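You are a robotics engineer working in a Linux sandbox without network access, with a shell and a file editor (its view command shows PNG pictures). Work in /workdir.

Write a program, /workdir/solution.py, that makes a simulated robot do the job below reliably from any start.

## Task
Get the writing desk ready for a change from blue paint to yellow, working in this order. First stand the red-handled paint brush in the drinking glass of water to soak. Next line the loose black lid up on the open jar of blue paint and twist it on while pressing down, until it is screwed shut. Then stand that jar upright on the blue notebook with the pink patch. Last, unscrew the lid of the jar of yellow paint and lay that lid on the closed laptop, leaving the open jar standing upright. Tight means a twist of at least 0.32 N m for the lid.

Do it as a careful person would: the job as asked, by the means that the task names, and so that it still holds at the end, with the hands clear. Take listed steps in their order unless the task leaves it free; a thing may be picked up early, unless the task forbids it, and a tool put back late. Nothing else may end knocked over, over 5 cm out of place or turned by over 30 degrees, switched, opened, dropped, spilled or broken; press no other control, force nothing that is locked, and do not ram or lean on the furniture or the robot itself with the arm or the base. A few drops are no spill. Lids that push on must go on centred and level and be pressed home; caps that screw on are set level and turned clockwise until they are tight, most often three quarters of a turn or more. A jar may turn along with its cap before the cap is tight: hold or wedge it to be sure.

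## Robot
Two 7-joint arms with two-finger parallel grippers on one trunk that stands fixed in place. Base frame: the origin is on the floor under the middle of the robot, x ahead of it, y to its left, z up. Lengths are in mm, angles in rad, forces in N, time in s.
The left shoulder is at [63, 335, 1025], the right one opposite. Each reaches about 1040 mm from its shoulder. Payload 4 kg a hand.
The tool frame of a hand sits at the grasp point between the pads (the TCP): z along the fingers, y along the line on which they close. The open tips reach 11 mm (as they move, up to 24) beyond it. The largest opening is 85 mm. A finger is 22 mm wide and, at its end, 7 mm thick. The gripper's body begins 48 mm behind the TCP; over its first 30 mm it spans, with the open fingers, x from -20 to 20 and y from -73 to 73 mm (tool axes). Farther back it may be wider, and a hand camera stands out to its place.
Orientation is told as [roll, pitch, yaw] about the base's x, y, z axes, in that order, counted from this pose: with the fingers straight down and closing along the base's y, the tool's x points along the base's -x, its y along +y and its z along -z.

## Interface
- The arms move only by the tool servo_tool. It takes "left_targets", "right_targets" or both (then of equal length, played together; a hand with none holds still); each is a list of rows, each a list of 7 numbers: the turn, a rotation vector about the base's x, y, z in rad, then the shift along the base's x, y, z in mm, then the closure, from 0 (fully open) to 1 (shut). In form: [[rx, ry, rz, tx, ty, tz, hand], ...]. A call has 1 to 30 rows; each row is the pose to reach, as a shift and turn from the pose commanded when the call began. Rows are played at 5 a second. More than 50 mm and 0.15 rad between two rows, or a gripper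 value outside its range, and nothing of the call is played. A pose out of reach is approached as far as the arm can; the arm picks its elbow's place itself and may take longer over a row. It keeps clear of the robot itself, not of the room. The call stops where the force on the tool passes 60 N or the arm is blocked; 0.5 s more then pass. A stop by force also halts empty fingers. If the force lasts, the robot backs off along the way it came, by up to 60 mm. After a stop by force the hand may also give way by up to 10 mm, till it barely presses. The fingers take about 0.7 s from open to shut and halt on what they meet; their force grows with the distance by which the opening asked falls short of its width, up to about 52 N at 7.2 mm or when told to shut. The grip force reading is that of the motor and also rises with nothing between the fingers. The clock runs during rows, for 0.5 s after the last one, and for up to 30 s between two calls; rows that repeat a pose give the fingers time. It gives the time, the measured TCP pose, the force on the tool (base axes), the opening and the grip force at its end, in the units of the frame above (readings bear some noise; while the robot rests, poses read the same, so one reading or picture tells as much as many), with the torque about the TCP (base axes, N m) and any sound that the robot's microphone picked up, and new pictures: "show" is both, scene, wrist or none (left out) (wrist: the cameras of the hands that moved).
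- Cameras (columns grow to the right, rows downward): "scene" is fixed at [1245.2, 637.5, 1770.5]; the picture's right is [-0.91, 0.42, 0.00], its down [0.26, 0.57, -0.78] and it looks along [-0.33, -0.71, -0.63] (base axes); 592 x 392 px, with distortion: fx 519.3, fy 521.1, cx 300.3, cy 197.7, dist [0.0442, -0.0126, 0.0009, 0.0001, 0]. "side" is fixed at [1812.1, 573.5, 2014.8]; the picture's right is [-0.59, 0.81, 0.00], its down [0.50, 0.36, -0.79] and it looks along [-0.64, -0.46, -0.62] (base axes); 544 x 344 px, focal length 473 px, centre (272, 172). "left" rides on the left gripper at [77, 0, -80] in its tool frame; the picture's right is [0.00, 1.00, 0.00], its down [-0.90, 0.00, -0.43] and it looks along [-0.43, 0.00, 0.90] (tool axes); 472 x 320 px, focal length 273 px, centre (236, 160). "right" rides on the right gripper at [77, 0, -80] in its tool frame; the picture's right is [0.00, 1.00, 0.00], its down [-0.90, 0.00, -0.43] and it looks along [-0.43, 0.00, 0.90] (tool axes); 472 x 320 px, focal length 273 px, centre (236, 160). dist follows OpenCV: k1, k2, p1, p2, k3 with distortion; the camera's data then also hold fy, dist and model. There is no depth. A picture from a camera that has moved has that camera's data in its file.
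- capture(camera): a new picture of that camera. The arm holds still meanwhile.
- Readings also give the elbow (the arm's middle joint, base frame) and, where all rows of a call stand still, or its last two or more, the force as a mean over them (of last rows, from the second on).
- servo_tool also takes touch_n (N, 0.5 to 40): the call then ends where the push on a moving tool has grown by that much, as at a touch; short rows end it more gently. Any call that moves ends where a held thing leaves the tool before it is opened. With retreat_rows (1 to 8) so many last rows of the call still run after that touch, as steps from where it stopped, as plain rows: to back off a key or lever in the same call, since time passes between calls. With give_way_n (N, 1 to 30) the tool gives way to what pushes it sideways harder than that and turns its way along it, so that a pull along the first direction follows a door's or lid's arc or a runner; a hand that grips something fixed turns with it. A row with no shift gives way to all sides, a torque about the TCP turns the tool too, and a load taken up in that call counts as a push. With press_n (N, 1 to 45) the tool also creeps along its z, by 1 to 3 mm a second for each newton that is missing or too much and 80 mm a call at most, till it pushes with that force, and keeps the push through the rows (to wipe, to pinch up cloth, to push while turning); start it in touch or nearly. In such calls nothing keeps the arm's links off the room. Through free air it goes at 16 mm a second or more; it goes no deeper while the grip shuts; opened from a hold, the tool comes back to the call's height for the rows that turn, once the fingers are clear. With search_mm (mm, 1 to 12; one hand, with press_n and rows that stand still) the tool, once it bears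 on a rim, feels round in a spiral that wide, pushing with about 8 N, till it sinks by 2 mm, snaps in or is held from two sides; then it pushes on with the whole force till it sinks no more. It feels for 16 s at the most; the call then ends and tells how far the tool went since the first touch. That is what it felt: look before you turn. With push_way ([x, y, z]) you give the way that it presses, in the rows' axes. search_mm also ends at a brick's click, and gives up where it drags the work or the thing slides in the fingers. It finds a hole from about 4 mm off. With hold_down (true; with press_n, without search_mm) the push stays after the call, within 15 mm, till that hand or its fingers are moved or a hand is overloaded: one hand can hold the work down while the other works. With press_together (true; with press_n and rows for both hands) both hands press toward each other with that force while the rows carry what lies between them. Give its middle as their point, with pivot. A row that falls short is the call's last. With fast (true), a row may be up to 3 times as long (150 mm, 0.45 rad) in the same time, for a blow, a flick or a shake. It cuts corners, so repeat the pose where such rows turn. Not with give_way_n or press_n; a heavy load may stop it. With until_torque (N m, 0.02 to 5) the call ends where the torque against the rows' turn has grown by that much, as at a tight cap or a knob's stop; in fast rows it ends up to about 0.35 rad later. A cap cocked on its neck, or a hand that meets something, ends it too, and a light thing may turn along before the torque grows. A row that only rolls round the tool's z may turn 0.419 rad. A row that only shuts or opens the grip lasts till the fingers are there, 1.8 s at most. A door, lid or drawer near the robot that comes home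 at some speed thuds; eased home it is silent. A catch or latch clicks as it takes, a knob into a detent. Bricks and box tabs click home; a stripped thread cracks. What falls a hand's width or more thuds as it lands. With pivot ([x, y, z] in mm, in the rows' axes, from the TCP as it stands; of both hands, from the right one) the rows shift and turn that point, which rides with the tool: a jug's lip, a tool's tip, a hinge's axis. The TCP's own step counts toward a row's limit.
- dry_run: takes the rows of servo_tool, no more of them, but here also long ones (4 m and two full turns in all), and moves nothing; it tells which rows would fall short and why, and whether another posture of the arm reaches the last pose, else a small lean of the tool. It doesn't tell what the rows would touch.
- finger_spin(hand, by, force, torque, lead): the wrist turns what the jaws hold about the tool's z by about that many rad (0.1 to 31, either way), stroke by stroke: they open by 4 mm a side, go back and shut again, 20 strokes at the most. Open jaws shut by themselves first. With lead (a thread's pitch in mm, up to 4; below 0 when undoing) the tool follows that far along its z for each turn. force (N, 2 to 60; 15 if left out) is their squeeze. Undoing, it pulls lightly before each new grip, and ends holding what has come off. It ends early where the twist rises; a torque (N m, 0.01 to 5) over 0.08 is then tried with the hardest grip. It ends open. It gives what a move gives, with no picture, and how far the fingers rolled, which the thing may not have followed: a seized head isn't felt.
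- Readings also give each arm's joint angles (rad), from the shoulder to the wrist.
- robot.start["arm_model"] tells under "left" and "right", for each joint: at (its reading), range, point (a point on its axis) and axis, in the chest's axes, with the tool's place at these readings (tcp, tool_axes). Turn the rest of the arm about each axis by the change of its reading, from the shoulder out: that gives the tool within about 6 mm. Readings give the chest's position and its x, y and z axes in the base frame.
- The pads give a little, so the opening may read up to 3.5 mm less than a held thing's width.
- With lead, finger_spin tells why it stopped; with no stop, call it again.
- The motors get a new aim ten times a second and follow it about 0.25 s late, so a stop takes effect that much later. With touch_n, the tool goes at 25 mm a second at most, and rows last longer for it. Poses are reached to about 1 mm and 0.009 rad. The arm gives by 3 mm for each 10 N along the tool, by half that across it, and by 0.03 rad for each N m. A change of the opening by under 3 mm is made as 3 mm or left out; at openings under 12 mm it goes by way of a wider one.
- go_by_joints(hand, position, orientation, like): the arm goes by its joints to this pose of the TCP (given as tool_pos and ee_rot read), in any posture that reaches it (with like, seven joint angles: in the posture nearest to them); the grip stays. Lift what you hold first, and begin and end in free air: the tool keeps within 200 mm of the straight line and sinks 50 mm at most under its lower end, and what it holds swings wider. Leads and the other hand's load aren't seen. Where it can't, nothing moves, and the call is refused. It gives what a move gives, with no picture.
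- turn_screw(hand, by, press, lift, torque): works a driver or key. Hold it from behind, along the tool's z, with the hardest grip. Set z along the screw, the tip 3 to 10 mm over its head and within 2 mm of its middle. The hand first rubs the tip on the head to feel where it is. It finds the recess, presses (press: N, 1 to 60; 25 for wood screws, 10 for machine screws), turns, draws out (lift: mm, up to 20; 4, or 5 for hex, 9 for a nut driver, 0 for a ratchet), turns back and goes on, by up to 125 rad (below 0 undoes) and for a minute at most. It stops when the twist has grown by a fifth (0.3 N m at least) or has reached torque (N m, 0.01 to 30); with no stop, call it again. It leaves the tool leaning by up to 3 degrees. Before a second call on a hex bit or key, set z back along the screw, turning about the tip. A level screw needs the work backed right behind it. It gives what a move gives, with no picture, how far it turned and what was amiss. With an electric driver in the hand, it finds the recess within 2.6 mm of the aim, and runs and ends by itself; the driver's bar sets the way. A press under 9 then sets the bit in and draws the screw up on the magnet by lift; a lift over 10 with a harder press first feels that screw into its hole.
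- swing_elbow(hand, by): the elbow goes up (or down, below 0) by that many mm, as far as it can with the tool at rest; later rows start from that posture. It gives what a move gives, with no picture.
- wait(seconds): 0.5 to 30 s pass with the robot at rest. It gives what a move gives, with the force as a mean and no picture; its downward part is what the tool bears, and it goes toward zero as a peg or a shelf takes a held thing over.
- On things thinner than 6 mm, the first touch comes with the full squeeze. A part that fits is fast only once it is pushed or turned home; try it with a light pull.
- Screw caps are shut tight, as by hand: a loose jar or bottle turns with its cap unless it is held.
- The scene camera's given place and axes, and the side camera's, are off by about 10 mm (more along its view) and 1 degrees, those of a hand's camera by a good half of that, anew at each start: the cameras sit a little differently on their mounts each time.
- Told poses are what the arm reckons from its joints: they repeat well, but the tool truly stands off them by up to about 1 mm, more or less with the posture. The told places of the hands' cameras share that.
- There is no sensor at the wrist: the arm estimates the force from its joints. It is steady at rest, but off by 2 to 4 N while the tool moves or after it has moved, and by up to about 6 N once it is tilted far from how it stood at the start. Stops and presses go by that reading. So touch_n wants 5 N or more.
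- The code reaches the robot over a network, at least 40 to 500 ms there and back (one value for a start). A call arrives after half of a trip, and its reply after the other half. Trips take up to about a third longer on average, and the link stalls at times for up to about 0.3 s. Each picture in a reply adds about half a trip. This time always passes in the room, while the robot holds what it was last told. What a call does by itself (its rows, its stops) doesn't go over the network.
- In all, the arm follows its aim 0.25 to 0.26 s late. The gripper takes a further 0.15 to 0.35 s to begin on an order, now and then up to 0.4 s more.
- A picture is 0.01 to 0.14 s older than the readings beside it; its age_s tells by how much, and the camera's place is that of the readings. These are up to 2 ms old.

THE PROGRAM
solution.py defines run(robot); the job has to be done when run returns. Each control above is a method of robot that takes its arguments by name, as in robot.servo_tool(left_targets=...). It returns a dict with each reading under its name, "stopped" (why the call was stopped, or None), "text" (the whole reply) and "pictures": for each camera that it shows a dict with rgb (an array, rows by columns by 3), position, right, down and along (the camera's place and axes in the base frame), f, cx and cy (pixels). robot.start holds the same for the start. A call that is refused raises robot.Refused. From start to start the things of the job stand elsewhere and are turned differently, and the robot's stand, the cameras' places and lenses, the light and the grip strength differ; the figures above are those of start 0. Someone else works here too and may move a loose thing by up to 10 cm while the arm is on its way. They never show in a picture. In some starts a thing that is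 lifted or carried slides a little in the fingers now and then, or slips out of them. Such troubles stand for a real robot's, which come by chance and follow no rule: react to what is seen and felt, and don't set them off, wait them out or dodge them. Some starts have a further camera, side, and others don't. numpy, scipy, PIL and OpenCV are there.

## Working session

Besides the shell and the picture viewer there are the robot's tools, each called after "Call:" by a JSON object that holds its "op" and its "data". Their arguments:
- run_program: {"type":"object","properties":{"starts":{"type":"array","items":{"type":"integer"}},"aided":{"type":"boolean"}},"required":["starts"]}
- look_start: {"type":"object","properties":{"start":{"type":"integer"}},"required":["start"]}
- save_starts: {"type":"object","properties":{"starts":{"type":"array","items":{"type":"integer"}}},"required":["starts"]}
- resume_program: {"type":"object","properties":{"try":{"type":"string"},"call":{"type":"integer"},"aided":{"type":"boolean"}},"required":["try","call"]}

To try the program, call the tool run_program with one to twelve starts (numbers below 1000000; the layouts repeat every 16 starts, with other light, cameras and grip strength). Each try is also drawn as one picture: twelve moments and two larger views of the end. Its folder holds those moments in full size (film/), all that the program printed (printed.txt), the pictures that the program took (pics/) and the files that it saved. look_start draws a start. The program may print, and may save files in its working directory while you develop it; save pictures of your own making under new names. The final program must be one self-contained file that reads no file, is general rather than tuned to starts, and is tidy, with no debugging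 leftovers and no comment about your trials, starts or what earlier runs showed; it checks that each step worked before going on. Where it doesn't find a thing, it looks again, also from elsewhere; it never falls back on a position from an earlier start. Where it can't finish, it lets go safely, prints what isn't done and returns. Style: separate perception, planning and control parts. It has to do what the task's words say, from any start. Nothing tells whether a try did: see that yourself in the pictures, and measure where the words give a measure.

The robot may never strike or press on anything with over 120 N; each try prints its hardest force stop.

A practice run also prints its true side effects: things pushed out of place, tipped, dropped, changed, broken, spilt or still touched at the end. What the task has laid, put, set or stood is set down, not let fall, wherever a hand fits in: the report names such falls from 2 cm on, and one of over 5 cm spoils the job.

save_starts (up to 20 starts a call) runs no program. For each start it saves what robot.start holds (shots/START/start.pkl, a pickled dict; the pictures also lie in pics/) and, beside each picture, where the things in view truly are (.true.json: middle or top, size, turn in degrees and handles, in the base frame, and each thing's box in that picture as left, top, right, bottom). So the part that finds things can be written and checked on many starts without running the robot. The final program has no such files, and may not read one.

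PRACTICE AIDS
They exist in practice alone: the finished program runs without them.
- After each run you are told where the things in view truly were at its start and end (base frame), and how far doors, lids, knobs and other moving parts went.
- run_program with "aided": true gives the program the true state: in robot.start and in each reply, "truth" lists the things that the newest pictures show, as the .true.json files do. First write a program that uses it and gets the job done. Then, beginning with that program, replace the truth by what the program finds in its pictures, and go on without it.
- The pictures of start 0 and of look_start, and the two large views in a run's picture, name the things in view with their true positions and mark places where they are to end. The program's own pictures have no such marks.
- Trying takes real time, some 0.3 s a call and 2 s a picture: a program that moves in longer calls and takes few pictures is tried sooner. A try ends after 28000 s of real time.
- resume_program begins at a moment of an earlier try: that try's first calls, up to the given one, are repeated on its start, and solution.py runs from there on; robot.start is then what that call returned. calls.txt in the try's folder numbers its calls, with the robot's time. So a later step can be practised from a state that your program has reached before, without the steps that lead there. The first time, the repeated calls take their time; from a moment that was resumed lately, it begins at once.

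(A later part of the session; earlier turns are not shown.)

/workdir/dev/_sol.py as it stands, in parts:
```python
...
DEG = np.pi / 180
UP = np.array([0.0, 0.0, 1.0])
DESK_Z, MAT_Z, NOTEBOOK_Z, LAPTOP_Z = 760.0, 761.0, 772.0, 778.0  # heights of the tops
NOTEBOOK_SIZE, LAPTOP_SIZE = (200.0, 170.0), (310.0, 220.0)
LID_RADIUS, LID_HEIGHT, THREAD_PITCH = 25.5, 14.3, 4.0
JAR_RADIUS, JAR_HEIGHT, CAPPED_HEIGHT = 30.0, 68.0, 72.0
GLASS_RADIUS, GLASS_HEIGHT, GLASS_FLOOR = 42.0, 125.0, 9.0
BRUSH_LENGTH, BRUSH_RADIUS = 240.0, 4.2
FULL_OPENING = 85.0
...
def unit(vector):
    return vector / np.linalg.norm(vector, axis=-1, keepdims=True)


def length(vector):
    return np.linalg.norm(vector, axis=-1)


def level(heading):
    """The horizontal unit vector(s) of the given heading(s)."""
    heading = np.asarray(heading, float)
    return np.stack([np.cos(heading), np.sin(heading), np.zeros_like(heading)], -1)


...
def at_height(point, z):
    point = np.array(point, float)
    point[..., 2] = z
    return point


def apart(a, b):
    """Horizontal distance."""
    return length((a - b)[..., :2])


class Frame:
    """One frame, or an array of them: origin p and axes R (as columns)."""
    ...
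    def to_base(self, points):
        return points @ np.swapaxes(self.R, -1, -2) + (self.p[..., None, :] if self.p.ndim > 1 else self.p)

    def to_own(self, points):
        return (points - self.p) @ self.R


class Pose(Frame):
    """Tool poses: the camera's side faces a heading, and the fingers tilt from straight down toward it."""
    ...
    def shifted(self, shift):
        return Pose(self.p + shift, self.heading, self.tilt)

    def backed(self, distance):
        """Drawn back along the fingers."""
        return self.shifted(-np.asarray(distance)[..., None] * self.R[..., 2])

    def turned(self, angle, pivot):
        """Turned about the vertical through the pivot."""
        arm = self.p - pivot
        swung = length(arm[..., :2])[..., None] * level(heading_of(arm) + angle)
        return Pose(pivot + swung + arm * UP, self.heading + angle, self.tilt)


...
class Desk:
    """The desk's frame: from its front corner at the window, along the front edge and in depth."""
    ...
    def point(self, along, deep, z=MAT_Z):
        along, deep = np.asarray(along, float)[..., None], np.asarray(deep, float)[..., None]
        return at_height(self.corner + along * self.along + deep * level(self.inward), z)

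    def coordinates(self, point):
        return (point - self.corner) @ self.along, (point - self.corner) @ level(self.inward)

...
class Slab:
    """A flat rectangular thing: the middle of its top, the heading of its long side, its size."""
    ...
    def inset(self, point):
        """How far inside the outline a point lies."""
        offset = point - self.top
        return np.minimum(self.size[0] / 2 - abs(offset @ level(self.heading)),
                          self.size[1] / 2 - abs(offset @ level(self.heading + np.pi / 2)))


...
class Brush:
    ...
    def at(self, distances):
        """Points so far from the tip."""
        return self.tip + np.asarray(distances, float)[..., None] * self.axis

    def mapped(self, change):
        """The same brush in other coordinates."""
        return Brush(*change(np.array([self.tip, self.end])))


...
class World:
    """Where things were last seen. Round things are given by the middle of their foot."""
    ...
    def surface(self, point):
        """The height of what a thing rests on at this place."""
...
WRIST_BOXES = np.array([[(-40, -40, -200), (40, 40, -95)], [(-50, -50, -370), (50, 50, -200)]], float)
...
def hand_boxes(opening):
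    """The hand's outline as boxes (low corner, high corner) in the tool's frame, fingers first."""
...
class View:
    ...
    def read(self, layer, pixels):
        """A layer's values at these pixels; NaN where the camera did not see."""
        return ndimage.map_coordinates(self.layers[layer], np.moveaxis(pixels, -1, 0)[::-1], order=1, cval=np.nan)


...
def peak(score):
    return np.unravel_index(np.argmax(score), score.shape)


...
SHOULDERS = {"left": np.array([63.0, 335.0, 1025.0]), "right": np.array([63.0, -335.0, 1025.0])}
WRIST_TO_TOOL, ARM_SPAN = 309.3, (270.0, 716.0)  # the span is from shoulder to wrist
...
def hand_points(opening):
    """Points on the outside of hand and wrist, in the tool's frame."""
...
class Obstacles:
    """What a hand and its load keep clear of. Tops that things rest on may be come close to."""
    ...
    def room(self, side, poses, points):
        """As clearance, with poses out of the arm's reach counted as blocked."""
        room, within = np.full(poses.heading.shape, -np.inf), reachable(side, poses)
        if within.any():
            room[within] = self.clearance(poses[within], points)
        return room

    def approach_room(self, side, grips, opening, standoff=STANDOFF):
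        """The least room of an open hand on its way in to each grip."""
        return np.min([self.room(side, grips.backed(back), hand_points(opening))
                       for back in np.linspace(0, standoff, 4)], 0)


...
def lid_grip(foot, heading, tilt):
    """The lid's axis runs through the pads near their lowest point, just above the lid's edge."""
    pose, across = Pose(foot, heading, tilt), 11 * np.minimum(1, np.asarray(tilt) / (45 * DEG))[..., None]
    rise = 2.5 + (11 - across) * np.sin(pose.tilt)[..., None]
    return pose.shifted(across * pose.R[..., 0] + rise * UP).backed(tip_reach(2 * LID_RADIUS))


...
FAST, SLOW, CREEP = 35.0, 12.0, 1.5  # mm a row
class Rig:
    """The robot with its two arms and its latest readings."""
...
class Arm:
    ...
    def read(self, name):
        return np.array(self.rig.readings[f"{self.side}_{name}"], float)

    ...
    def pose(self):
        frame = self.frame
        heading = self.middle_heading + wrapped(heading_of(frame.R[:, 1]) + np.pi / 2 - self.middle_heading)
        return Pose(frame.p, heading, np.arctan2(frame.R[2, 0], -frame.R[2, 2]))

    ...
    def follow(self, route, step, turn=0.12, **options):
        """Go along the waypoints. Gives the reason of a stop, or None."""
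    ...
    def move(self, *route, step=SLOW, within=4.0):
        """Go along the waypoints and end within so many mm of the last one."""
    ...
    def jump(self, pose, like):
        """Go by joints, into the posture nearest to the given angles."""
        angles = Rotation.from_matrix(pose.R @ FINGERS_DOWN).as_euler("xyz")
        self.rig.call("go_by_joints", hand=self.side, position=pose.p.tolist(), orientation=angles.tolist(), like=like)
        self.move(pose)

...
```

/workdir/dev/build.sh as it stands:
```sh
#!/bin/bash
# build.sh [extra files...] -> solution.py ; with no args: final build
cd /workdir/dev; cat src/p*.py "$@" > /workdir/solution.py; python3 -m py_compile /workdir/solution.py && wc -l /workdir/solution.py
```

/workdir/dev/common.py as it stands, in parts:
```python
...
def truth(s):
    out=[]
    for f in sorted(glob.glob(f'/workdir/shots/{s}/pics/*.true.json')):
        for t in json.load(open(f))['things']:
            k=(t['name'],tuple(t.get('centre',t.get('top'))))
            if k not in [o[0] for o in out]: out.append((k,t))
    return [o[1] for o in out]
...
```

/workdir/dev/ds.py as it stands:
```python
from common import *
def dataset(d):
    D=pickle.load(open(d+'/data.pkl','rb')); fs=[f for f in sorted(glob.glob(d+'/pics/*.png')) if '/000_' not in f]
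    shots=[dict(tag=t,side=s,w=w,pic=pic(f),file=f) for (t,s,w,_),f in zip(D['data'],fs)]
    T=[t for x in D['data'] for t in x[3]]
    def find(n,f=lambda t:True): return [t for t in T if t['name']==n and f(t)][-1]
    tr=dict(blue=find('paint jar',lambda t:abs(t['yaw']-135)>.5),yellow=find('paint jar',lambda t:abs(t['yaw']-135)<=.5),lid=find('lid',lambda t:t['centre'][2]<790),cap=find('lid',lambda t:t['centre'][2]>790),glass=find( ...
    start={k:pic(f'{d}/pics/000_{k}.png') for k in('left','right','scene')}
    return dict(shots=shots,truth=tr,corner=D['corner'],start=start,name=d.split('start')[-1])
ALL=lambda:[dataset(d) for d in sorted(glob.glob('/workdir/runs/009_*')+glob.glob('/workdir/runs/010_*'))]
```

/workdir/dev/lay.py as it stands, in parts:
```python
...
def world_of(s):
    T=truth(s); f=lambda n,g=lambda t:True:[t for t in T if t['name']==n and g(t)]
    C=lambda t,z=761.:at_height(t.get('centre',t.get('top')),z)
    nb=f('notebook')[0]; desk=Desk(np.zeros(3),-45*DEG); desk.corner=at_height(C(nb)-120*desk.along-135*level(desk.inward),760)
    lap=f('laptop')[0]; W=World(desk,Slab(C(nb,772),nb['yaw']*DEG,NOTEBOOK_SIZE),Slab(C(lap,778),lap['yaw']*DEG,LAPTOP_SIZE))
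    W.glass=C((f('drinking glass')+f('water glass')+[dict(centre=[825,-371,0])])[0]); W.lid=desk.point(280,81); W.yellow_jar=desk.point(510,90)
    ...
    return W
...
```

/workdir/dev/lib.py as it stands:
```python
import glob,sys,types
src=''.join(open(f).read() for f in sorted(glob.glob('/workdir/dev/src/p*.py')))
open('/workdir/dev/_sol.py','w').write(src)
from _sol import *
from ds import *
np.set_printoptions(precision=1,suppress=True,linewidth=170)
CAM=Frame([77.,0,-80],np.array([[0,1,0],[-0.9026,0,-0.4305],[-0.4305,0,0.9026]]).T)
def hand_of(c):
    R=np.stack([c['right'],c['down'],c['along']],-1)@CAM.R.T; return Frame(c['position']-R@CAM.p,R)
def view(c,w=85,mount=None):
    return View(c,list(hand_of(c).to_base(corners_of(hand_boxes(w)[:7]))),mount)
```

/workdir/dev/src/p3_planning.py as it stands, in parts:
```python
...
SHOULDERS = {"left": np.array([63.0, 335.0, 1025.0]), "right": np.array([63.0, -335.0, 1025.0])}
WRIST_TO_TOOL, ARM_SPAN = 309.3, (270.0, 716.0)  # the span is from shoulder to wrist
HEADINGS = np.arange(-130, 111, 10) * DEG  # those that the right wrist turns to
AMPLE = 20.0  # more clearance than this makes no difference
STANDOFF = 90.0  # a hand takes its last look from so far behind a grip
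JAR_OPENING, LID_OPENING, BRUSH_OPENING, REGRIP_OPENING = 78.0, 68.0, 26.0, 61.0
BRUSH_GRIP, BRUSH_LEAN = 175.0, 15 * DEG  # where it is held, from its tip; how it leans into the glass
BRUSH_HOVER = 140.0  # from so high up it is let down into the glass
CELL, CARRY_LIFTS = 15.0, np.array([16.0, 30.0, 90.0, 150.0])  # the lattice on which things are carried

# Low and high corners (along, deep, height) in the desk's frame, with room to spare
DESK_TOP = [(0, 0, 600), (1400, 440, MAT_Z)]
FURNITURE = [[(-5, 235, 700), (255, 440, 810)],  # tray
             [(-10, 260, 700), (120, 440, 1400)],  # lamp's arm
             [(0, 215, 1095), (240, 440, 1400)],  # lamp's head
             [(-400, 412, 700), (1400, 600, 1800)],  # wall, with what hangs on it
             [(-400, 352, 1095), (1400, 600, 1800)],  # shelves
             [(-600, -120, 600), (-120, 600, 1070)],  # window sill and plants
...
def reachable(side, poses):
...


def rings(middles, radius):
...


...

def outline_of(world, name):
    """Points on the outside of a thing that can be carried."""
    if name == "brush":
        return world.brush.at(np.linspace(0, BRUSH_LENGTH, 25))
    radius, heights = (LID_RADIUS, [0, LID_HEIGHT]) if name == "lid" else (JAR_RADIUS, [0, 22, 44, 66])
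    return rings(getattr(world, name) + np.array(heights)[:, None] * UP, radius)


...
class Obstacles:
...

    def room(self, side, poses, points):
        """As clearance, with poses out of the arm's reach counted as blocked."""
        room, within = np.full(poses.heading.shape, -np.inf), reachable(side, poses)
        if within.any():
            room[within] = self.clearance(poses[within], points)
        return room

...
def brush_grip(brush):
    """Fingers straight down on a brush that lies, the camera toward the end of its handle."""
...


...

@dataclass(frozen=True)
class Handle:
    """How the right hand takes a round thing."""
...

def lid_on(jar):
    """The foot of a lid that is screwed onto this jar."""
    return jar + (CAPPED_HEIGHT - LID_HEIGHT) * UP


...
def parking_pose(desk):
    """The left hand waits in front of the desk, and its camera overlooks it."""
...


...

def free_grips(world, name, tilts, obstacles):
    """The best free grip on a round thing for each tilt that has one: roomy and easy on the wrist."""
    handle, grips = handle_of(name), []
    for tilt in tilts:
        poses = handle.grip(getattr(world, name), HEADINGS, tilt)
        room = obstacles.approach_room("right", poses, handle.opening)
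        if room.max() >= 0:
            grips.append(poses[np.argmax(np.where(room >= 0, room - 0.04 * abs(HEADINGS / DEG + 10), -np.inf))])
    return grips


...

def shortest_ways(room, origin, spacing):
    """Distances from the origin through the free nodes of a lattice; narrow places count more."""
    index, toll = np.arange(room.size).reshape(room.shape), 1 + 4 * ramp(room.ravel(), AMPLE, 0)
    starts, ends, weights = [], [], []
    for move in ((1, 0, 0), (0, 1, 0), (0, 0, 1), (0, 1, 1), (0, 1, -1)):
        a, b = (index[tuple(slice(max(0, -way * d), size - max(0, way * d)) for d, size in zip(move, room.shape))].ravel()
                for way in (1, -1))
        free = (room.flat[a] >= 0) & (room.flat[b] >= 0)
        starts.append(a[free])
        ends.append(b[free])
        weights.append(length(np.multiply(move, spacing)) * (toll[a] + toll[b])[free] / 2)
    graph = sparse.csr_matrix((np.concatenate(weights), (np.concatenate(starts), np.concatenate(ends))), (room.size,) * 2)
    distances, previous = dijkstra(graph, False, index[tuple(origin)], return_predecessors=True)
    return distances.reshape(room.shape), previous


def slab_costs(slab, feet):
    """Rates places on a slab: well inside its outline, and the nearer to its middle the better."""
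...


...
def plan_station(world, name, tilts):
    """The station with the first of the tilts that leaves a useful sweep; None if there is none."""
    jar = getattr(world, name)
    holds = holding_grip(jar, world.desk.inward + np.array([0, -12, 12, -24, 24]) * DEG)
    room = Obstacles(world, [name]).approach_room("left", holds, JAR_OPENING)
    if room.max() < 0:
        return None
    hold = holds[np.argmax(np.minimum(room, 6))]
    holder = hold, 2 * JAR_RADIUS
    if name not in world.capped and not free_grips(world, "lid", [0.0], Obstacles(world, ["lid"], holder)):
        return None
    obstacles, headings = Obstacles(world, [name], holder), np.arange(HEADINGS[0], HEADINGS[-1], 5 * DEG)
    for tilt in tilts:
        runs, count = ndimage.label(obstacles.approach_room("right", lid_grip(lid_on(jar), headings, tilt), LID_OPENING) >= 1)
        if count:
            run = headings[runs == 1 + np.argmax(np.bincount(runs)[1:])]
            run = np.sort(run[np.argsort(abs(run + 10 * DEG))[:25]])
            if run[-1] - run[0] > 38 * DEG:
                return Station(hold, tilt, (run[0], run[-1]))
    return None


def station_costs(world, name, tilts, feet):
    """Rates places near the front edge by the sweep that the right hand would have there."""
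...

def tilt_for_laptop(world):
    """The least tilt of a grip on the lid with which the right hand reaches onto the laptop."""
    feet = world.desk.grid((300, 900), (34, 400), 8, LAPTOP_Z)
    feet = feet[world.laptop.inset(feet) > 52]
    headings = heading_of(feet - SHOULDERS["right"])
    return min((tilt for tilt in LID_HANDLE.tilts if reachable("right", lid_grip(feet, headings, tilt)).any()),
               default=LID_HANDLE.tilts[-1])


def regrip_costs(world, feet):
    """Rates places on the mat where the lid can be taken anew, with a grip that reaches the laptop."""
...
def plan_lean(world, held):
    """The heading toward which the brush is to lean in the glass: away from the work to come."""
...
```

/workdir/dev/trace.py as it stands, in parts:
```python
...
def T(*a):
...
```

```bash
cd /workdir/dev; cat > t8.py <<'E'
from lay import *
import _sol
np.set_printoptions(precision=0,linewidth=220)
H=np.arange(-60,51,5)*DEG
_sol.ARM_SPAN=(270,726)
print('   ',' '.join(f'{x:4.0f}' for x in H/DEG))
for s in (1,4,13,0):
    W=world_of(s); W.brush=None; W.lid=None
    print(s)
    for t in (10,14,18,22,26,30,35,42,50,60):
        g=lid_grip(W.blue_jar+53*UP,H,t*DEG); O=Obstacles(W,['blue_jar'])
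        r=O.approach_room('right',g,62); r0=O.room('right',g,hand_points(62))
        print(f'{t:3d}',' '.join('   .' if not np.isfinite(x) else f'{x:4.0f}' for x in r),'|',r0.max().round())
E
python3 t8.py
```

```text
     -60  -55  -50  -45  -40  -35  -30  -25  -20  -15  -10   -5    0    5   10   15   20   25   30   35   40   45   50
1
 10    .    .    .    .    .    .    .    .    .    .    .    .    .    .    .    .    .    .    .    .    .    .    . | -inf
 14    .    .    .    .    .    .    .    .    .    .    .    .    .    .    .    .    .    .    .    .    .    .    . | -inf
 18    .    .    .    .    .    .    .    .    .    .    .    .    .    .    .    .    .    .    .    .    .    .    . | -inf
 22    .    .    .    .   -3   -3   -4   -6  -11  -13  -19  -22  -22  -25  -26  -25  -22    .    .    .    .    .    . | -3.0
 26    .    .   -9   -9   -9   -9   -9   -9  -14  -16  -22  -24  -24  -26  -27  -25  -34  -46  -51  -62    .    .    . | -8.0
 30    .  -16  -16  -16  -16  -16  -16  -12  -17  -19  -25  -26  -26  -27  -27  -26  -37  -54  -66  -76  -90    .    . | -9.0
 35  -24  -24  -24  -24  -24  -23  -17  -16  -21  -22  -28  -30  -30  -30  -27  -27  -39  -54  -72  -90 -106 -103    . | -14.0
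 42  -37  -37  -37  -37  -30  -25  -21  -21  -26  -27  -32  -35  -34  -30  -27  -24  -32  -46  -63  -85 -102 -102  -94 | -21.0
 50  -42  -41  -42  -41  -32  -25  -29  -29  -32  -35  -36  -38  -35  -30  -27  -25  -23  -22  -43  -58  -72  -77  -77 | -19.0
 60  -49  -41  -49  -41  -39  -36  -37  -39  -42  -46  -44  -39  -35  -31  -27  -25  -22  -18  -13  -33  -61  -69  -69 | -13.0
4
 10    .    .    .    .    .    .    .    .    .    .    .    .    .    .    .    .    .    .    .    .    .    .    . | -inf
 14    .    .    .    .    .    .    .    .    .    .    .    .    .    .    .    .    .    .    .    .    .    .    . | -inf
 18    .    .    .    .    .    .    .    .    .    .    .    .    .    .    .    .    .    .    .    .    .    .    . | -inf
 22    .    .    .    .    .    .    .    .    .    .    .    .    .    .    .    .    .    .    .    .    .    .    . | -inf
 26    .    .    .    .    .    .   -9   -9   -9   -9   -9   -9   -9  -12  -23  -37  -45    .    .    .    .    .    . | -9.0
 30    .    .    .    .   -2  -10  -16  -16  -16  -16  -16  -16  -16  -16  -22  -37  -49  -62  -75    .    .    .    . | -2.0
 35    .    .  -12   -7   -5  -11  -19  -24  -24  -24  -24  -24  -24  -24  -24  -34  -46  -64  -79  -97    .    .    . | -2.0
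 42    .  -21  -18  -13  -13  -12  -21  -29  -34  -35  -33  -33  -35  -34  -28  -21  -35  -51  -66  -86 -102 -114    . | -7.0
 50  -24  -26  -24  -22  -21  -17  -21  -31  -41  -41  -41  -41  -41  -41  -31  -21  -17  -27  -48  -62  -72  -77    . | -17.0
 60  -25  -32  -36  -36  -32  -32  -29  -33  -41  -48  -45  -45  -48  -41  -33  -29  -32  -32  -36  -43  -69  -69  -70 | -25.0
13
 10    .    .    .    .    .    .    .    .    .    .    .    .    .    .    .    .    .    .    .    .    .    .    . | -inf
 14    .    .    .    .    .    .    .    .    .    .    .    .    .    .    .    .    .    .    .    .    .    .    . | -inf
 18    .    .    .    .    .    .    .    .    .    .   11    9    5    2   -1   -3   -4   -5    .    .    .    .    . | 11.0
 22    .    .    .    .    .    .   20   19   17   13   10    8    6    2   -0   -3   -4   -5   -5   -4   -2    .    . | 20.0
 26    .    .    .    .   20   20   18   17   16   12    9    7    5    3   -0   -2   -4   -5   -5   -4   -2   -1   -1 | 20.0
 30    .    .    .   20   20   18   16   15   14   11    8    5    4    3   -0   -2   -4   -5   -5   -4   -3   -0   -3 | 20.0
 35    .    .   20   19   17   15   13   12   11   10    6    4    2    1    0   -2   -4   -5   -5   -4   -3   -5  -21 | 20.0
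 42    .    .   19   16   13   10    8    7    7    7    4    1   -0   -1   -1   -2   -4   -5   -5   -4   -3   -5  -31 | 19.0
 50    .    6    5    6    6    5    3    2    2    2    1   -2   -4   -4   -4   -4   -4   -5   -5   -4   -2   -5  -35 | 6.0
 60    .   -3   -4   -3   -2   -2   -5   -5   -5   -5   -5   -5   -8   -8   -8   -8   -8   -6   -5   -4   -2    0  -10 | 2.0
0
 10    .    .    .    .    .    .    .    .    .    .    .    .    .    .    .    .    .    .    .    .    .    .    . | 20.0
 14    .    .   19   20   19   17   13   10    7    2   -7  -15  -22  -31  -35  -38  -45  -52    .    .    .    .    . | 20.0
 18   15   14   13   13   15   18   20   16    6   -4  -11  -18  -29  -34  -44  -48  -59  -70  -71  -80  -84    .    . | 20.0
 22    9    8    7    8   10   14   19   16    7   -5  -12  -19  -27  -37  -43  -54  -65  -75  -81  -96  -98 -112    . | 19.0
 26    5    4    3    4    7   11   17   20   11    1   -9  -16  -22  -33  -43  -51  -65  -75  -87 -101 -112 -110 -107 | 20.0
 30   -1   -1   -1   -1    0    5   13   18   10    3   -7  -15  -19  -29  -40  -47  -59  -68  -84  -99 -117 -105  -94 | 18.0
 35  -10  -10  -10  -10   -5    2   10   10    7    0  -10  -16  -19  -19  -26  -34  -47  -61  -75  -93 -110 -112 -106 | 10.0
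 42  -18  -19  -19  -16  -13   -3    3   -1   -3   -4   -7  -13  -24  -24  -24  -24  -30  -44  -61  -77  -90  -92  -96 | 8.0
 50  -33  -33  -33  -27  -15   -5  -10  -10  -11  -10   -6    2    4   -2   -2   -2   -4  -20  -36  -49  -67  -70  -70 | 19.0
 60  -45  -44  -40  -28  -20  -22  -22  -24  -22  -15   -6    2    8    8    8    8    8   -8  -24  -45  -67  -69  -69 | 8.0
```

```bash
cd /workdir/dev
cat > x2.py <<'E'


def run(robot):
    rig=Rig(robot); L,R=rig.left,rig.right
    R.move(Pose([430,-370,1080],-180*DEG),step=FAST); R.move(Pose([430,-370,1080],-30*DEG),step=FAST)
    L.jump(Pose([600,60,1030],120*DEG,-55*DEG),[0.8,1.0,0.3,1.8,0.0,-1.0,2.5])
    for span in (690,710,718,724,728,731,734):
        wrist=SHOULDERS['right']+span*unit(np.array([1,0.05,0.2])); P=Pose(wrist,0.,35*DEG).backed(-WRIST_TO_TOOL)
        T('SPAN',span,P.p.round(1))
        try: R.move(P,step=FAST if span==690 else SLOW,within=1.0)
        except Trouble as e: T(e)
        T(R.read('joint angles'),length(R.pose.backed(WRIST_TO_TOOL).p-SHOULDERS['right']))
        R.follow([P.shifted(-20*UP)],CREEP,touch_n=6)
E
./build.sh trace.py x2.py
```

```text
1128 /workdir/solution.py
```

Call:
{"op": "run_program", "data": {"starts": [0], "aided": true}}

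```text
start 0: the program ran to its end; ended at 56 s after 20 calls; force stops 0; side effects: none; picture: runs/013_start0/film.png
truly, at the start (base frame, mm): paint brush middle [469.0, -532.0, 776.0], turned -135.0 degrees; water glass top [742.0, -366.0, 770.0], turned 94.0 degrees; paint jar middle [815.0, -496.0, 795.0], turned -139.0 degrees; notebook middle [541.0, -541.0, 766.0], turned 138.0 degrees; paint jar middle [785.0, -234.0, 795.0], turned 135.0 degrees; laptop middle [1088.0, -288.0, 766.0], turned 46.0 degrees; desk lamp arm middle [621.0, -737.0, 1034.0], turned to -0.3 degrees (shut -10.0, open 80.0); desk lamp head middle [683.0, -682.0, 1223.0], turned to 0.0 degrees (shut -50.0, open 10.0); lid middle [616.0, -389.0, 769.0], turned 134.0 degrees; lid middle [786.0, -234.0, 826.0], turned 135.0 degrees; desk lamp switch middle [598.0, -670.0, 795.0], turned to -0.0 degrees (shut 0.0, open 50.0); potted snake plant middle [375.0, -847.0, 895.0], turned 135.0 degrees; charm drawing middle [567.0, -878.0, 1145.0], turned 171.0 degrees; desk lamp middle [617.0, -695.0, 789.0], turned 135.0 degrees; charm drawing middle [568.0, -878.0, 1009.0], turned 171.0 degrees; drinking glass middle [742.0, -366.0, 823.0], turned 94.0 degrees
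truly, at the end (base frame, mm): paint brush middle [469.0, -532.0, 776.0], turned -135.0 degrees; water glass top [742.0, -366.0, 770.0], turned 94.0 degrees; paint jar middle [815.0, -496.0, 795.0], turned -139.0 degrees; notebook middle [541.0, -541.0, 766.0], turned 138.0 degrees; paint jar middle [785.0, -234.0, 795.0], turned 135.0 degrees; laptop middle [1088.0, -288.0, 766.0], turned 46.0 degrees; woven desk mat middle [934.0, -276.0, 761.0], its own corners [[1313.0, -157.0, 761.0], [1058.0, 103.0, 761.0], [558.0, -386.0, 761.0], [812.0, -645.0, 761.0]], 100% lying open; laptop lid middle [1089.0, -290.0, 775.0], turned to -0.0 degrees (shut 0.0, open 105.0); lid middle [786.0, -234.0, 826.0], turned 135.0 degrees; greeting note middle [1089.0, -466.0, 960.0], turned -135.0 degrees; drinking glass middle [742.0, -366.0, 823.0], turned 94.0 degrees; shopping list middle [1161.0, -369.0, 973.0], turned -135.0 degrees; reminder note middle [997.0, -558.0, 977.0], turned -135.0 degrees; writing desk drawer middle [988.0, -136.0, 669.0], slid to 0.0 (shut 0.0, open 270.0); brush pen middle [926.0, -578.0, 995.0], turned -135.0 degrees; sticker pack middle [1082.0, -389.0, 1178.0], turned -135.0 degrees
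truly, parts that move: desk lamp arm turns from -10 (shut) to 80 (open) degrees: -0.3 at the start, -0.3 to -0.3 on the way, -0.3 at the end; desk lamp head turns from -50 (shut) to 10 (open) degrees: 0 at the start, 0 to 0 on the way, 0 at the end; desk lamp switch turns from 0 (shut) to 50 (open) degrees: -0 at the start, -0 to -0 on the way, -0 at the end; laptop lid turns from 0 (shut) to 105 (open) degrees: -0 at the start, -0 to -0 on the way, -0 at the end; writing desk drawer slides from 0 (shut) to 270 (open) mm: 0 at the start, 0 to 0 on the way, 0 at the end
```

```bash
cd /workdir; cut -c1-200 $(ls -d runs/* | tail -1)/trace.txt
```

```text
1 1.4 move R 4  [430.3 -369.4 1080.1] h-180.0 t0.0 w85.2 F [-1 2 -0] Tz [-0.01] oTz [0.00] q [0.5 0.2 0.8 1.6 -0.1 1.4 -2.9] 
2 6.5 move R 22  [429.4 -370.4 1079.8] h-29.8 t0.0 w85.2 F [2 0 1] Tz [-0.13] oTz [-0.09] q [0.2 0.1 0.4 1.6 -0.1 1.4 -0.3] 
3 16.2 jump L 0  [599.9 60.2 1029.7] h120.1 t-55.2 w85.2 F [-1 -1 -0] Tz [-0.13] oTz [0.01] q [0.8 0.6 1.1 1.9 1.5 -1.3 2.0] 
4 17.1 jump/move L 1  [600.0 60.1 1029.8] h120.1 t-55.2 w85.2 F [-1 -1 -1] Tz [-0.15] oTz [0.01] q [0.8 0.6 1.1 1.9 1.5 -1.3 2.0] 
SPAN 690 [ 916.2 -301.2  906.8]
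5 20.8 move R 15  [916.2 -301.4 907.3] h-0.0 t35.1 w85.2 F [-0 0 1] Tz [0.17] oTz [-0.21] q [0.1 1.1 0.2 0.7 -0.2 0.8 0.0] 
[ 0.103  1.079  0.211  0.698 -0.218  0.766  0.049] 689.4936618928425
6 24.2  R 14 {'touch_n': 6} [916.1 -300.8 885.9] h-0.0 t35.1 w85.2 F [-1 -2 -0] Tz [0.39] oTz [-0.20] q [0.1 1.1 0.2 0.7 -0.2 0.7 0.1] 
SPAN 710 [ 935.8 -300.2  910.7]
7 25.7 move R 3  [935.9 -300.5 910.5] h-0.0 t34.9 w85.2 F [-1 -1 -0] Tz [0.19] oTz [-0.19] q [0.1 1.2 0.2 0.5 -0.2 0.9 0.0] 
[ 0.091  1.162  0.225  0.499 -0.211  0.881  0.019] 710.5870506050421
8 29.1  R 14 {'touch_n': 6} [936.1 -300.3 890.9] h-0.1 t34.7 w85.2 F [-0 -1 1] Tz [0.30] oTz [-0.20] q [0.1 1.2 0.2 0.5 -0.2 0.8 0.0] 
SPAN 718 [ 943.6 -299.8  912.3]
9 30.3 move R 2  [943.6 -299.6 912.6] h0.0 t35.0 w85.2 F [0 -0 2] Tz [0.04] oTz [-0.23] q [0.1 1.2 0.2 0.4 -0.2 0.9 0.0] 
[ 0.084  1.197  0.225  0.412 -0.209  0.929  0.009] 718.0093522840425
10 33.8  R 14 {'touch_n': 6} [942.5 -299.2 892.3] h0.1 t35.3 w85.2 F [-1 -2 2] Tz [0.29] oTz [-0.22] q [0.1 1.2 0.2 0.5 -0.2 0.9 0.0] 
SPAN 724 [ 949.5 -299.5  913.5]
11 34.8 move R 2  [949.7 -300.1 913.2] h-0.0 t34.6 w85.2 F [0 -3 -1] Tz [0.30] oTz [-0.22] q [0.1 1.3 0.2 0.3 -0.2 1.0 -0.0] 
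[ 0.068  1.255  0.227  0.276 -0.209  1.014 -0.007] 726.0689607842212
12 38.3  R 14 {'touch_n': 6} [950.5 -299.0 893.6] h0.1 t35.3 w85.2 F [-1 -1 -0] Tz [0.30] oTz [-0.24] q [0.1 1.2 0.2 0.4 -0.2 0.9 0.0] 
SPAN 728 [ 953.4 -299.3  914.2]
13 39.4 move R 2  [952.7 -299.6 914.3] h0.1 t35.3 w85.2 F [0 -1 2] Tz [0.20] oTz [-0.22] q [0.1 1.3 0.2 0.3 -0.2 1.0 -0.0] 
[ 0.066  1.257  0.223  0.274 -0.209  1.002 -0.007] 725.8367806601271
14 42.9  R 14 {'touch_n': 6} [953.8 -299.6 895.0] h0.1 t34.6 w85.2 F [1 -2 1] Tz [0.27] oTz [-0.31] q [0.1 1.3 0.2 0.3 -0.2 1.0 -0.0] 
SPAN 731 [ 956.4 -299.2  914.8]
15 44.7 move R 2  [956.3 -298.0 915.9] h0.0 t34.9 w85.2 F [-2 -0 1] Tz [0.06] oTz [-0.28] q [0.0 1.3 0.2 0.1 -0.2 1.1 -0.0] 
16 46.5 move R 1  [956.5 -300.1 913.8] h-0.2 t35.3 w85.2 F [-1 0 0] Tz [0.21] oTz [-0.44] q [0.1 1.3 0.2 0.2 -0.2 1.1 -0.0] 
17 47.5 move R 1  [956.9 -300.1 914.9] h0.2 t34.8 w85.2 F [-1 -2 0] Tz [0.24] oTz [-0.43] q [0.0 1.3 0.2 0.1 -0.2 1.1 -0.0] 
[ 0.047  1.339  0.227  0.075 -0.208  1.122 -0.028] 732.5741206248032
18 51.0  R 14 {'touch_n': 6} [956.3 -298.2 894.0] h-0.3 t34.8 w85.2 F [-2 -1 2] Tz [0.39] oTz [-0.40] q [0.1 1.3 0.2 0.2 -0.2 1.0 -0.0] 
SPAN 734 [ 959.3 -299.1  915.4]
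19 52.0 move R 2  [959.4 -299.0 916.0] h0.2 t35.4 w85.2 F [-1 -0 1] Tz [0.06] oTz [-0.40] q [0.0 1.3 0.2 0.1 -0.2 1.1 -0.0] 
[ 0.049  1.344  0.236  0.065 -0.209  1.119 -0.033] 732.1858556298082
20 55.5  R 14 {'touch_n': 6} [958.9 -299.8 895.4] h0.1 t34.9 w85.2 F [1 1 1] Tz [0.13] oTz [-0.34] q [0.1 1.3 0.2 0.2 -0.2 1.0 -0.0] 
```

```bash
cd /workdir/dev; python3 - <<'E'
p='src/p3_planning.py'; s=open(p).read()
s=s.replace("309.3, (270.0, 716.0)","309.3, (270.0, 726.0)").replace("HEADINGS = np.arange(-130, 111, 10) * DEG","HEADINGS = np.arange(-130, 111, 5) * DEG")
s=s.replace("JAR_OPENING, LID_OPENING, BRUSH_OPENING, REGRIP_OPENING = 78.0, 68.0, 26.0, 61.0","JAR_OPENING, LID_OPENING, BRUSH_OPENING, REGRIP_OPENING = 78.0, 66.0, 26.0, 61.0")
s=s.replace("CELL, CARRY_LIFTS = 15.0,","CELL, CARRY_LIFTS = 14.0,")
a=s.index('def outline_of('); b=s.index('    def room(self, side')
s=s[:a]+'''def outline_of(name, foot):
    """Points on the outside of a round thing."""
    radius, height = BULK[name]
    return rings(foot + np.linspace(0, height, 2 + int(height / 30))[:, None] * UP, radius)


def distance_from(gaps):
    """The signed distance from a solid, given the gap along each of its axes."""
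    return length(np.maximum(gaps, 0)) + np.minimum(gaps.max(-1), 0)


def gaps_from(clouds, boxes, rounded=False):
    """How near each cloud of points comes to some boxes, or to the upright cylinders that fill them."""
    gaps = np.full(len(clouds), 2 * AMPLE)
    spans = [(clouds.min(axis) - 2 * AMPLE, clouds.max(axis) + 2 * AMPLE) for axis in (1, 0)]
    for low, high in np.float32(boxes):
        near_clouds, near_points = (np.all((most > low) & (least < high), -1) for least, most in spans)
        offsets, half = abs(clouds[near_clouds][:, near_points] - (low + high) / 2), (high - low) / 2
        if rounded:
            offsets, half = np.stack([length(offsets[..., :2]), offsets[..., 2]], -1), half[1:]
        gaps[near_clouds] = np.minimum(gaps[near_clouds], distance_from(offsets - half).min(-1, initial=np.inf))
    return gaps


class Obstacles:
    """What a hand and its load keep clear of. Tops that things rest on may be come close to."""

    MARGIN, TOP_MARGIN = 5.0, 1.5

    def __init__(self, world, without=(), hand=None):
        desk = Frame(at_height(world.desk.corner, 0), np.stack([world.desk.along, level(world.desk.inward), UP], -1))
        self.tops, self.blocks, self.posts = [(desk, [DESK_TOP])], [(desk, FURNITURE)], []
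        for slab in (world.notebook, world.laptop):
            if slab is not None:
                half = np.array(slab.size) / 2 + self.MARGIN
                frame = Frame(slab.top, Rotation.from_rotvec(slab.heading * UP).as_matrix())
                self.tops.append((frame, [[(*-half, -30), (*half, 0)]]))
        for name, (radius, height) in BULK.items():
            foot = getattr(world, name)
            if name not in without and foot is not None:
                self.posts.append((foot - (radius, radius, 0), foot + (radius, radius, height)))
        if "brush" not in without and world.brush is not None:
            start, size = (140, 16) if world.brush.standing else (0, 8)
            self.posts += [(point - size, point + size) for point in world.brush.at(np.arange(start, BRUSH_LENGTH + 1, 20))]
        if hand is not None:
            pose, opening = hand
            self.blocks.append((pose, np.r_[hand_boxes(opening), WRIST_BOXES]))

    def clearance(self, poses, points):
        """The room left round points of the tool's frame at each pose; below 0 is too near."""
        clouds = poses.to_base(points).reshape(-1, len(points), 3)
        room, above = (np.min([gaps_from(np.float32(frame.to_own(clouds)), boxes) for frame, boxes in solids], 0)
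                       for solids in (self.blocks, self.tops))
        room = np.minimum(room, gaps_from(np.float32(clouds), self.posts, rounded=True)) - self.MARGIN
        return np.where(above < self.TOP_MARGIN, above - self.TOP_MARGIN, np.minimum(room, AMPLE)).reshape(poses.heading.shape)

'''+s[b:]
s=s.replace('''# Low and high corners (along''','''BULK = {"lid": (LID_RADIUS, LID_HEIGHT), "glass": (GLASS_RADIUS + 2, GLASS_HEIGHT + 2),  # radius and height
        "blue_jar": (JAR_RADIUS, CAPPED_HEIGHT), "yellow_jar": (JAR_RADIUS, CAPPED_HEIGHT)}

# Low and high corners (along''')
a=s.index('@dataclass(frozen=True)\nclass Handle'); b=s.index('def lid_on(')
s=s[:a]+'''def neck_grip(foot, heading, tilt):
    return lid_grip(lid_on(foot), heading, tilt)


def glass_grip(foot, heading, tilt):
    return Pose(foot + 52 * UP, heading, tilt)


@dataclass(frozen=True)
class Handle:
    """A way for the right hand to take a round thing."""
    grip: callable
    opening: float  # on the way in
    width: float
    tilts: tuple  # the least and the most, in degrees


LID_HANDLE = Handle(lid_grip, LID_OPENING, 50.0, (0, 60))
JAR_HANDLES = Handle(jar_grip, JAR_OPENING, 58.0, (0, 60)), Handle(neck_grip, LID_OPENING, 47.0, (0, 44))
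HANDLES = {"lid": [LID_HANDLE], "blue_jar": JAR_HANDLES, "yellow_jar": JAR_HANDLES,
           "glass": [Handle(glass_grip, FULL_OPENING, 72.0, (72, 80))]}


'''+s[b:]
a=s.index('def free_grips('); b=s.index('def shortest_ways(')
s=s[:a]+'''def free_grips(handle, foot, obstacles):
    """A few free grips, from upright to slanting, that are roomy and easy on the wrist."""
    grips = []
    for least in range(handle.tilts[0], handle.tilts[1] + 1, 12):
        poses = handle.grip(foot, *np.meshgrid(HEADINGS, np.arange(least, min(least + 8, handle.tilts[1]) + 1, 4) * DEG))
        room = obstacles.approach_room("right", poses, handle.opening)
        merit = np.where(room >= 0, room - 0.04 * abs(poses.heading / DEG + 10) - 0.1 * poses.tilt / DEG, -np.inf)
        if room.max() >= 0:
            grips.append(poses[peak(merit)])
    return grips


@dataclass
class Carry:
    """How a round thing is taken, the waypoints of the hand, and where the thing's foot ends."""
    name: str
    handle: Handle
    grip: Pose
    route: list = None
    foot: np.ndarray = None


def plan_carry(world, name, cost_of, obstacles, grip=None):
    """A low way for a round thing to a good place, so that it would not fall far if it slipped.

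    cost_of(feet) rates the places, inf where one will not do. The grip is chosen unless the thing
    is held already. Gives a Carry, or None.
    """
    foot = getattr(world, name)
    cells = [steps_through(here, *span, CELL) for here, span in zip(world.desk.coordinates(foot), ((35, 900), (34, 400)))]
    feet = world.desk.point(*np.meshgrid(*cells, indexing="ij"))
    feet[..., 2] = world.surface(feet)
    costs = cost_of(feet)
    if not np.isfinite(costs).any():
        return None
    choices = [Carry(name, handle, pose) for handle in HANDLES[name]
               for pose in ([grip] if grip else free_grips(handle, foot, obstacles))]
    for height, choice in itertools.product(np.unique(np.maximum(MAT_Z + CARRY_LIFTS, foot[2] + 8)), choices):
        carry = search_lattice(choice, foot, obstacles, feet, costs, height)
        if carry:
            return carry
    return None


def steps_through(here, low, high, step):
    """Evenly spaced values from about low to about high, one of which is the given one."""
    return here + step * np.arange(min(0, int((low - here) / step)), max(0, int((high - here) / step)) + 1)


def search_lattice(carry, foot, obstacles, feet, costs, height):
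    """The cheapest way at this height over a lattice of headings and places, or None."""
    grip, handle = carry.grip, carry.handle
    points = np.r_[hand_points(handle.width), grip.to_own(outline_of(carry.name, foot))]
    turns = steps_through(0.0, *(HEADINGS[[0, -1]] - grip.heading) * (carry.name != "glass"), 15 * DEG)
    landed = grip.turned(turns[:, None, None], foot).shifted(feet - foot)
    goals = np.broadcast_to(np.isfinite(costs), landed.heading.shape).copy()
    goals[goals] = obstacles.room("right", landed[goals].shifted(3 * UP), points) >= 0
    goals[goals] = obstacles.approach_room("right", landed[goals], handle.opening) >= 1
    if not goals.any():
        return None
    poses = landed.shifted((height - feet[..., 2:]) * UP)
    room = np.array([obstacles.room("right", poses[turn], points) for turn in range(len(turns))])
    origin = (np.argmin(abs(turns)), *peak(-apart(feet, foot)))
    room[origin] = max(room[origin], 0)
    distances, previous = shortest_ways(room, origin, (2 * CELL, CELL, CELL))
    totals = np.where(goals, distances + costs, np.inf)
    if not np.isfinite(totals.min()):
        return None
    nodes = [np.argmin(totals)]
    while previous[nodes[0]] >= 0:
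        nodes.insert(0, previous[nodes[0]])
    route, end = poses[np.unravel_index(nodes, room.shape)], feet[peak(-totals)[1:]]
    lowered = route.shifted(min(0.0, end[2] + CARRY_LIFTS[0] - height) * UP)
    descent = max(np.flatnonzero(obstacles.room("right", lowered, points) < 4), default=-1) + 1
    return replace(carry, route=[*route[:descent + 1], *lowered[descent:]], foot=end)


'''+s[b:]
s=s.replace('''    if name not in world.capped and not free_grips(world, "lid", [0.0], Obstacles(world, ["lid"], holder)):
        return None
    obstacles, headings = Obstacles(world, [name], holder), np.arange(HEADINGS[0], HEADINGS[-1], 5 * DEG)
    for tilt in tilts:
        runs, count = ndimage.label(obstacles.approach_room("right", lid_grip(lid_on(jar), headings, tilt), LID_OPENING) >= 1)
        if count:
            run = headings[runs''','''    if name not in world.capped and not free_grips(UPRIGHT_LID_HANDLE, world.lid, Obstacles(world, ["lid"], holder)):
        return None
    obstacles = Obstacles(world, [name], holder)
    for tilt in tilts:
        runs, count = ndimage.label(obstacles.approach_room("right", neck_grip(jar, HEADINGS, tilt), LID_OPENING) >= 1)
        if count:
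            run = HEADINGS[runs''')
s=s.replace('''JAR_HANDLES = Handle''','''UPRIGHT_LID_HANDLE = replace(LID_HANDLE, tilts=(0, 0))
JAR_HANDLES = Handle''')
s=s.replace('''    return min((tilt for tilt in LID_HANDLE.tilts if reachable("right", lid_grip(feet, headings, tilt)).any()),
               default=LID_HANDLE.tilts[-1])''','''    tilts = np.arange(0, 61, 6) * DEG
    return min((tilt for tilt in tilts if reachable("right", lid_grip(feet, headings, tilt)).any()), default=tilts[-1])''')
s=s.replace('''def tilt_for_laptop(''','''def glass_costs(world, name, feet):
    """Rates places close to the glass's own by the room that they leave for the hand at a jar."""
    jar = getattr(world, name)
    hand = jar + 50 * unit(at_height(SHOULDERS["right"] - jar, 0))
    return np.where((apart(feet, world.glass) < 44.5) & (feet[..., 2] == MAT_Z), -20 * apart(feet, hand), np.inf)


def tilt_for_laptop(''')
open(p,'w').write(s)
E
cat > lay.py <<'E'
from lib import *
def world_of(s):
    T=truth(s%16); f=lambda n,g=lambda t:True:[t for t in T if t['name']==n and g(t)]
    C=lambda t,z=761.:at_height(t.get('centre',t.get('top')),z)
    nb=f('notebook')[0]; desk=Desk(np.zeros(3),-45*DEG); desk.corner=at_height(C(nb)-120*desk.along-135*level(desk.inward),760)
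    lap=f('laptop')[0]; W=World(desk,Slab(C(nb,772),nb['yaw']*DEG,NOTEBOOK_SIZE),Slab(C(lap,778),lap['yaw']*DEG,LAPTOP_SIZE))
    W.glass=C((f('drinking glass')+f('water glass')+[dict(centre=[825,-371,0])])[0]); W.lid=desk.point(280,81); W.yellow_jar=desk.point(510,90)
    W.blue_jar=C([t for t in f('paint jar') if apart(C(t),W.yellow_jar)>10][0]); W.brush=Brush(desk.point(75,-42,776.2),desk.point(75,198,776.2)); W.capped=frozenset(['yellow_jar'])
    r=np.random.default_rng(s)
    while s>=16:
        W.glass=desk.point(r.uniform(315,505),r.uniform(120,285)); W.blue_jar=desk.point(r.uniform(330,510),r.uniform(50,305))
        if min(apart(W.glass,W.blue_jar),apart(W.glass,W.yellow_jar),apart(W.glass,W.lid))>98 and min(apart(W.blue_jar,W.yellow_jar),apart(W.blue_jar,W.lid))>74 and W.laptop.inset(W.glass)<-60 and W.laptop.inset(W.blue_jar)<-48: break
    return W
def plan_all(W,tag=''):
    import time
    t=time.time(); ab=lambda p:'(%d,%d)'%tuple(int(round(float(x))) for x in W.desk.coordinates(p))
    sc=lambda c,n:f'[{n} {c.handle.grip.__name__[:-5]} h{c.grip.heading/DEG:.0f} t{c.grip.tilt/DEG:.0f} z{c.route[0].p[2]-c.grip.p[2]:.0f}>{ab(c.foot)}]'
    ss=lambda st:f'(H{st.hold.heading/DEG-135:.0f} t{st.tilt/DEG:.0f} {st.sweep[0]/DEG:.0f}..{st.sweep[1]/DEG:.0f})'
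    park=(parking_pose(W.desk),78); O=lambda *n:Obstacles(W,n,park)
    o=f'{tag} g{ab(W.glass)} b{ab(W.blue_jar)}'
    def carry(name,cost,tag,g=None):
        nonlocal o
        c=plan_carry(W,name,cost,O(name),g)
        if c: o+=sc(c,tag); setattr(W,name,c.foot)
        return c
    def station(name,tilts):
        fetch=lambda:plan_station(W,name,tilts) or(carry(name,lambda f:station_costs(W,name,tilts,f),'fetch') and plan_station(W,name,tilts))
        st=fetch()
        if not st and W.lid is not None and carry('lid',lambda f:slab_costs(W.notebook,f),'clear'): st=fetch()
        if not st and not W.brush.standing and carry('glass',lambda f:glass_costs(W,name,f),'GLASS'): st=fetch()
        return st
    try:
        st=station('blue_jar',[0.]); o+=ss(st)
        h=plan_lean(W,W.brush.mapped(brush_grip(W.brush).to_own)); tip=W.glass+9*UP-20*level(h); W.brush=Brush(tip,tip+240*unit(W.glass+125*UP+35*level(h)-tip))
        o+=f' lean{h/DEG:.0f}'
        st=station('blue_jar',[0.]); o+=ss(st); W.lid=None; W.capped|={'blue_jar'}
        carry('blue_jar',lambda f:slab_costs(W.notebook,f),'shelve').foot
        need=tilt_for_laptop(W); tilts=sorted(np.arange(0,37,6)*DEG,key=lambda t:(t<need,t)); st=station('yellow_jar',tilts); o+=f' need{need/DEG:.0f}'+ss(st)
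        W.lid=lid_on(W.yellow_jar)+20*UP; g=lid_grip(W.lid,st.sweep[1],st.tilt)
        c=carry('lid',lambda f:slab_costs(W.laptop,f),'lay',g)
        if not c:
            carry('lid',lambda f:regrip_costs(W,f),'regrip',g).foot; c=carry('lid',lambda f:slab_costs(W.laptop,f),'lay')
        o+=f' in{W.laptop.inset(c.foot):.0f}'
    except (Trouble,AttributeError) as e: o+=f' FAIL {e}'
    print(o,round(time.time()-t),flush=True)
if __name__=='__main__':
    import sys
    for s in map(int,sys.argv[1:]): plan_all(world_of(s),s)
E
export OMP_NUM_THREADS=1 OPENBLAS_NUM_THREADS=1; timeout 560 python3 lay.py 0 1 2 3 4 5 6 7 > /tmp/l1 2>&1 & sleep 2; timeout 560 python3 lay.py 8 9 10 11 12 13 14 15 > /tmp/l2 2>&1; wait; cat /tmp/l1 /tmp/l2
```

```text
0 g(386,153) b(346,297)[fetch jar h-50 t12 z30>(346,59)](H-24 t0 -70..25) lean-45(H-24 t0 -70..25)[shelve jar h25 t8 z16>(122,115)] need42(H0 t6 -20..35)[regrip lid h35 t6 z8>(286,76)][lay lid h-20 t48 z90>(608,314)] in78 81
1 g(450,202) b(424,299)[fetch neck h-30 t20 z16>(368,75)](H-24 t0 -70..50) lean-30(H-24 t0 -70..50)[shelve jar h-45 t0 z16>(116,117)] need36(H0 t36 -65..5)[lay lid h5 t36 z8>(720,90)] in61 15
2 g(320,257) b(424,112)[fetch jar h25 t0 z16>(424,84)](H12 t0 -70..50) lean-70(H12 t0 -70..50)[shelve jar h10 t0 z16>(116,112)] need36(H0 t36 -65..5)[lay lid h5 t36 z8>(692,132)] in66 16
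3 g(441,265) b(421,73)(H24 t0 -70..50) lean-10(H24 t0 -70..50)[shelve jar h0 t0 z16>(127,115)] need42(H0 t6 -65..55)[regrip lid h55 t6 z8>(440,76)][lay lid h20 t36 z30>(720,146)] in46 30
4 g(331,207) b(405,304)[clear lid h20 t0 z16>(126,137)][GLASS glass h-20 t72 z16>(317,165)][fetch jar h-40 t28 z16>(377,66)](H12 t0 -130..-20) lean-50(H12 t0 -130..-20)[shelve jar h-30 t8 z16>(125,136)] need42(H0 t12 -15..35)[regrip lid h35 t12 z8>(440,76)][lay lid h10 t52 z90>(706,160)] in87 58
5 g(331,269) b(334,160)[fetch jar h0 t8 z16>(362,76)](H-12 t0 -70..50) lean-45(H-12 t0 -70..50)[shelve jar h-10 t0 z16>(124,118)] need6(H0 t6 -70..50)[lay lid h50 t6 z8>(496,216)] in42 21
6 g(316,267) b(387,134)[fetch jar h-5 t0 z16>(387,78)](H-12 t0 -70..50) lean-70(H-12 t0 -70..50)[shelve jar h-10 t0 z16>(121,120)] need30(H0 t30 -65..5)[lay lid h5 t30 z8>(650,132)] in59 16
7 g(319,184) b(362,52)(H12 t0 -70..50) lean-45(H12 t0 -70..50)[shelve jar h-10 t0 z16>(124,122)] need24(H0 t24 -65..10)[lay lid h10 t24 z8>(510,258)] in58 9
8 g(338,201) b(430,150)[fetch jar h-60 t8 z16>(374,80)](H0 t0 -70..50) lean-15(H0 t0 -70..50)[shelve jar h-15 t0 z16>(122,122)] need24(H0 t24 -65..10)[lay lid h10 t24 z8>(608,146)] in46 17
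9 g(387,122) b(393,285)[clear lid h-25 t8 z16>(126,137)][fetch jar h-10 t24 z16>(267,75)](H-12 t0 -70..50) lean-40(H-12 t0 -70..50)[shelve jar h-20 t0 z16>(113,117)] need42(H0 t12 -15..35)[regrip lid h35 t12 z8>(286,76)][lay lid h-10 t48 z90>(720,104)] in74 47
10 g(501,281) b(384,153)[fetch jar h-10 t0 z16>(384,83)](H0 t0 -70..50) lean-5(H0 t0 -70..50)[shelve jar h-10 t0 z16>(118,125)] need54(H0 t6 -20..35)[regrip lid h35 t6 z8>(440,90)][lay lid h20 t60 z90>(762,202)] in66 29
11 g(385,141) b(357,277)[fetch jar h-20 t12 z30>(343,67)](H-24 t0 -50..20) lean-55(H-24 t0 -50..20)[shelve jar h-10 t20 z16>(119,123)] need30(H0 t30 -65..0)[lay lid h0 t30 z8>(664,104)] in51 47
12 g(336,278) b(411,86)(H0 t0 -70..50) lean-70(H0 t0 -70..50)[shelve jar h0 t0 z16>(117,114)] need42(H0 t6 -20..35)[regrip lid h35 t6 z8>(440,76)][lay lid h15 t48 z30>(706,216)] in80 26
13 g(336,281) b(503,165)[fetch jar h-35 t24 z16>(377,81)](H0 t0 -70..50) lean-70(H0 t0 -70..50)[shelve jar h-10 t0 z16>(125,109)] need36(H0 t36 -55..5)[lay lid h5 t36 z8>(650,118)] in55 16
14 g(361,250) b(504,255)[fetch jar h5 t16 z16>(378,87)](H0 t0 -70..50) lean-15(H0 t0 -70..50)[shelve jar h-10 t0 z16>(126,115)] need36(H0 t36 -70..5)[lay lid h5 t36 z8>(692,174)] in54 21
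15 g(343,271) b(378,126)[fetch jar h-10 t0 z16>(378,84)](H0 t0 -70..50) lean-35(H0 t0 -70..50)[shelve jar h-10 t0 z16>(126,112)] need36(H0 t36 -55..5)[lay lid h5 t36 z8>(524,286)] in65 15
```

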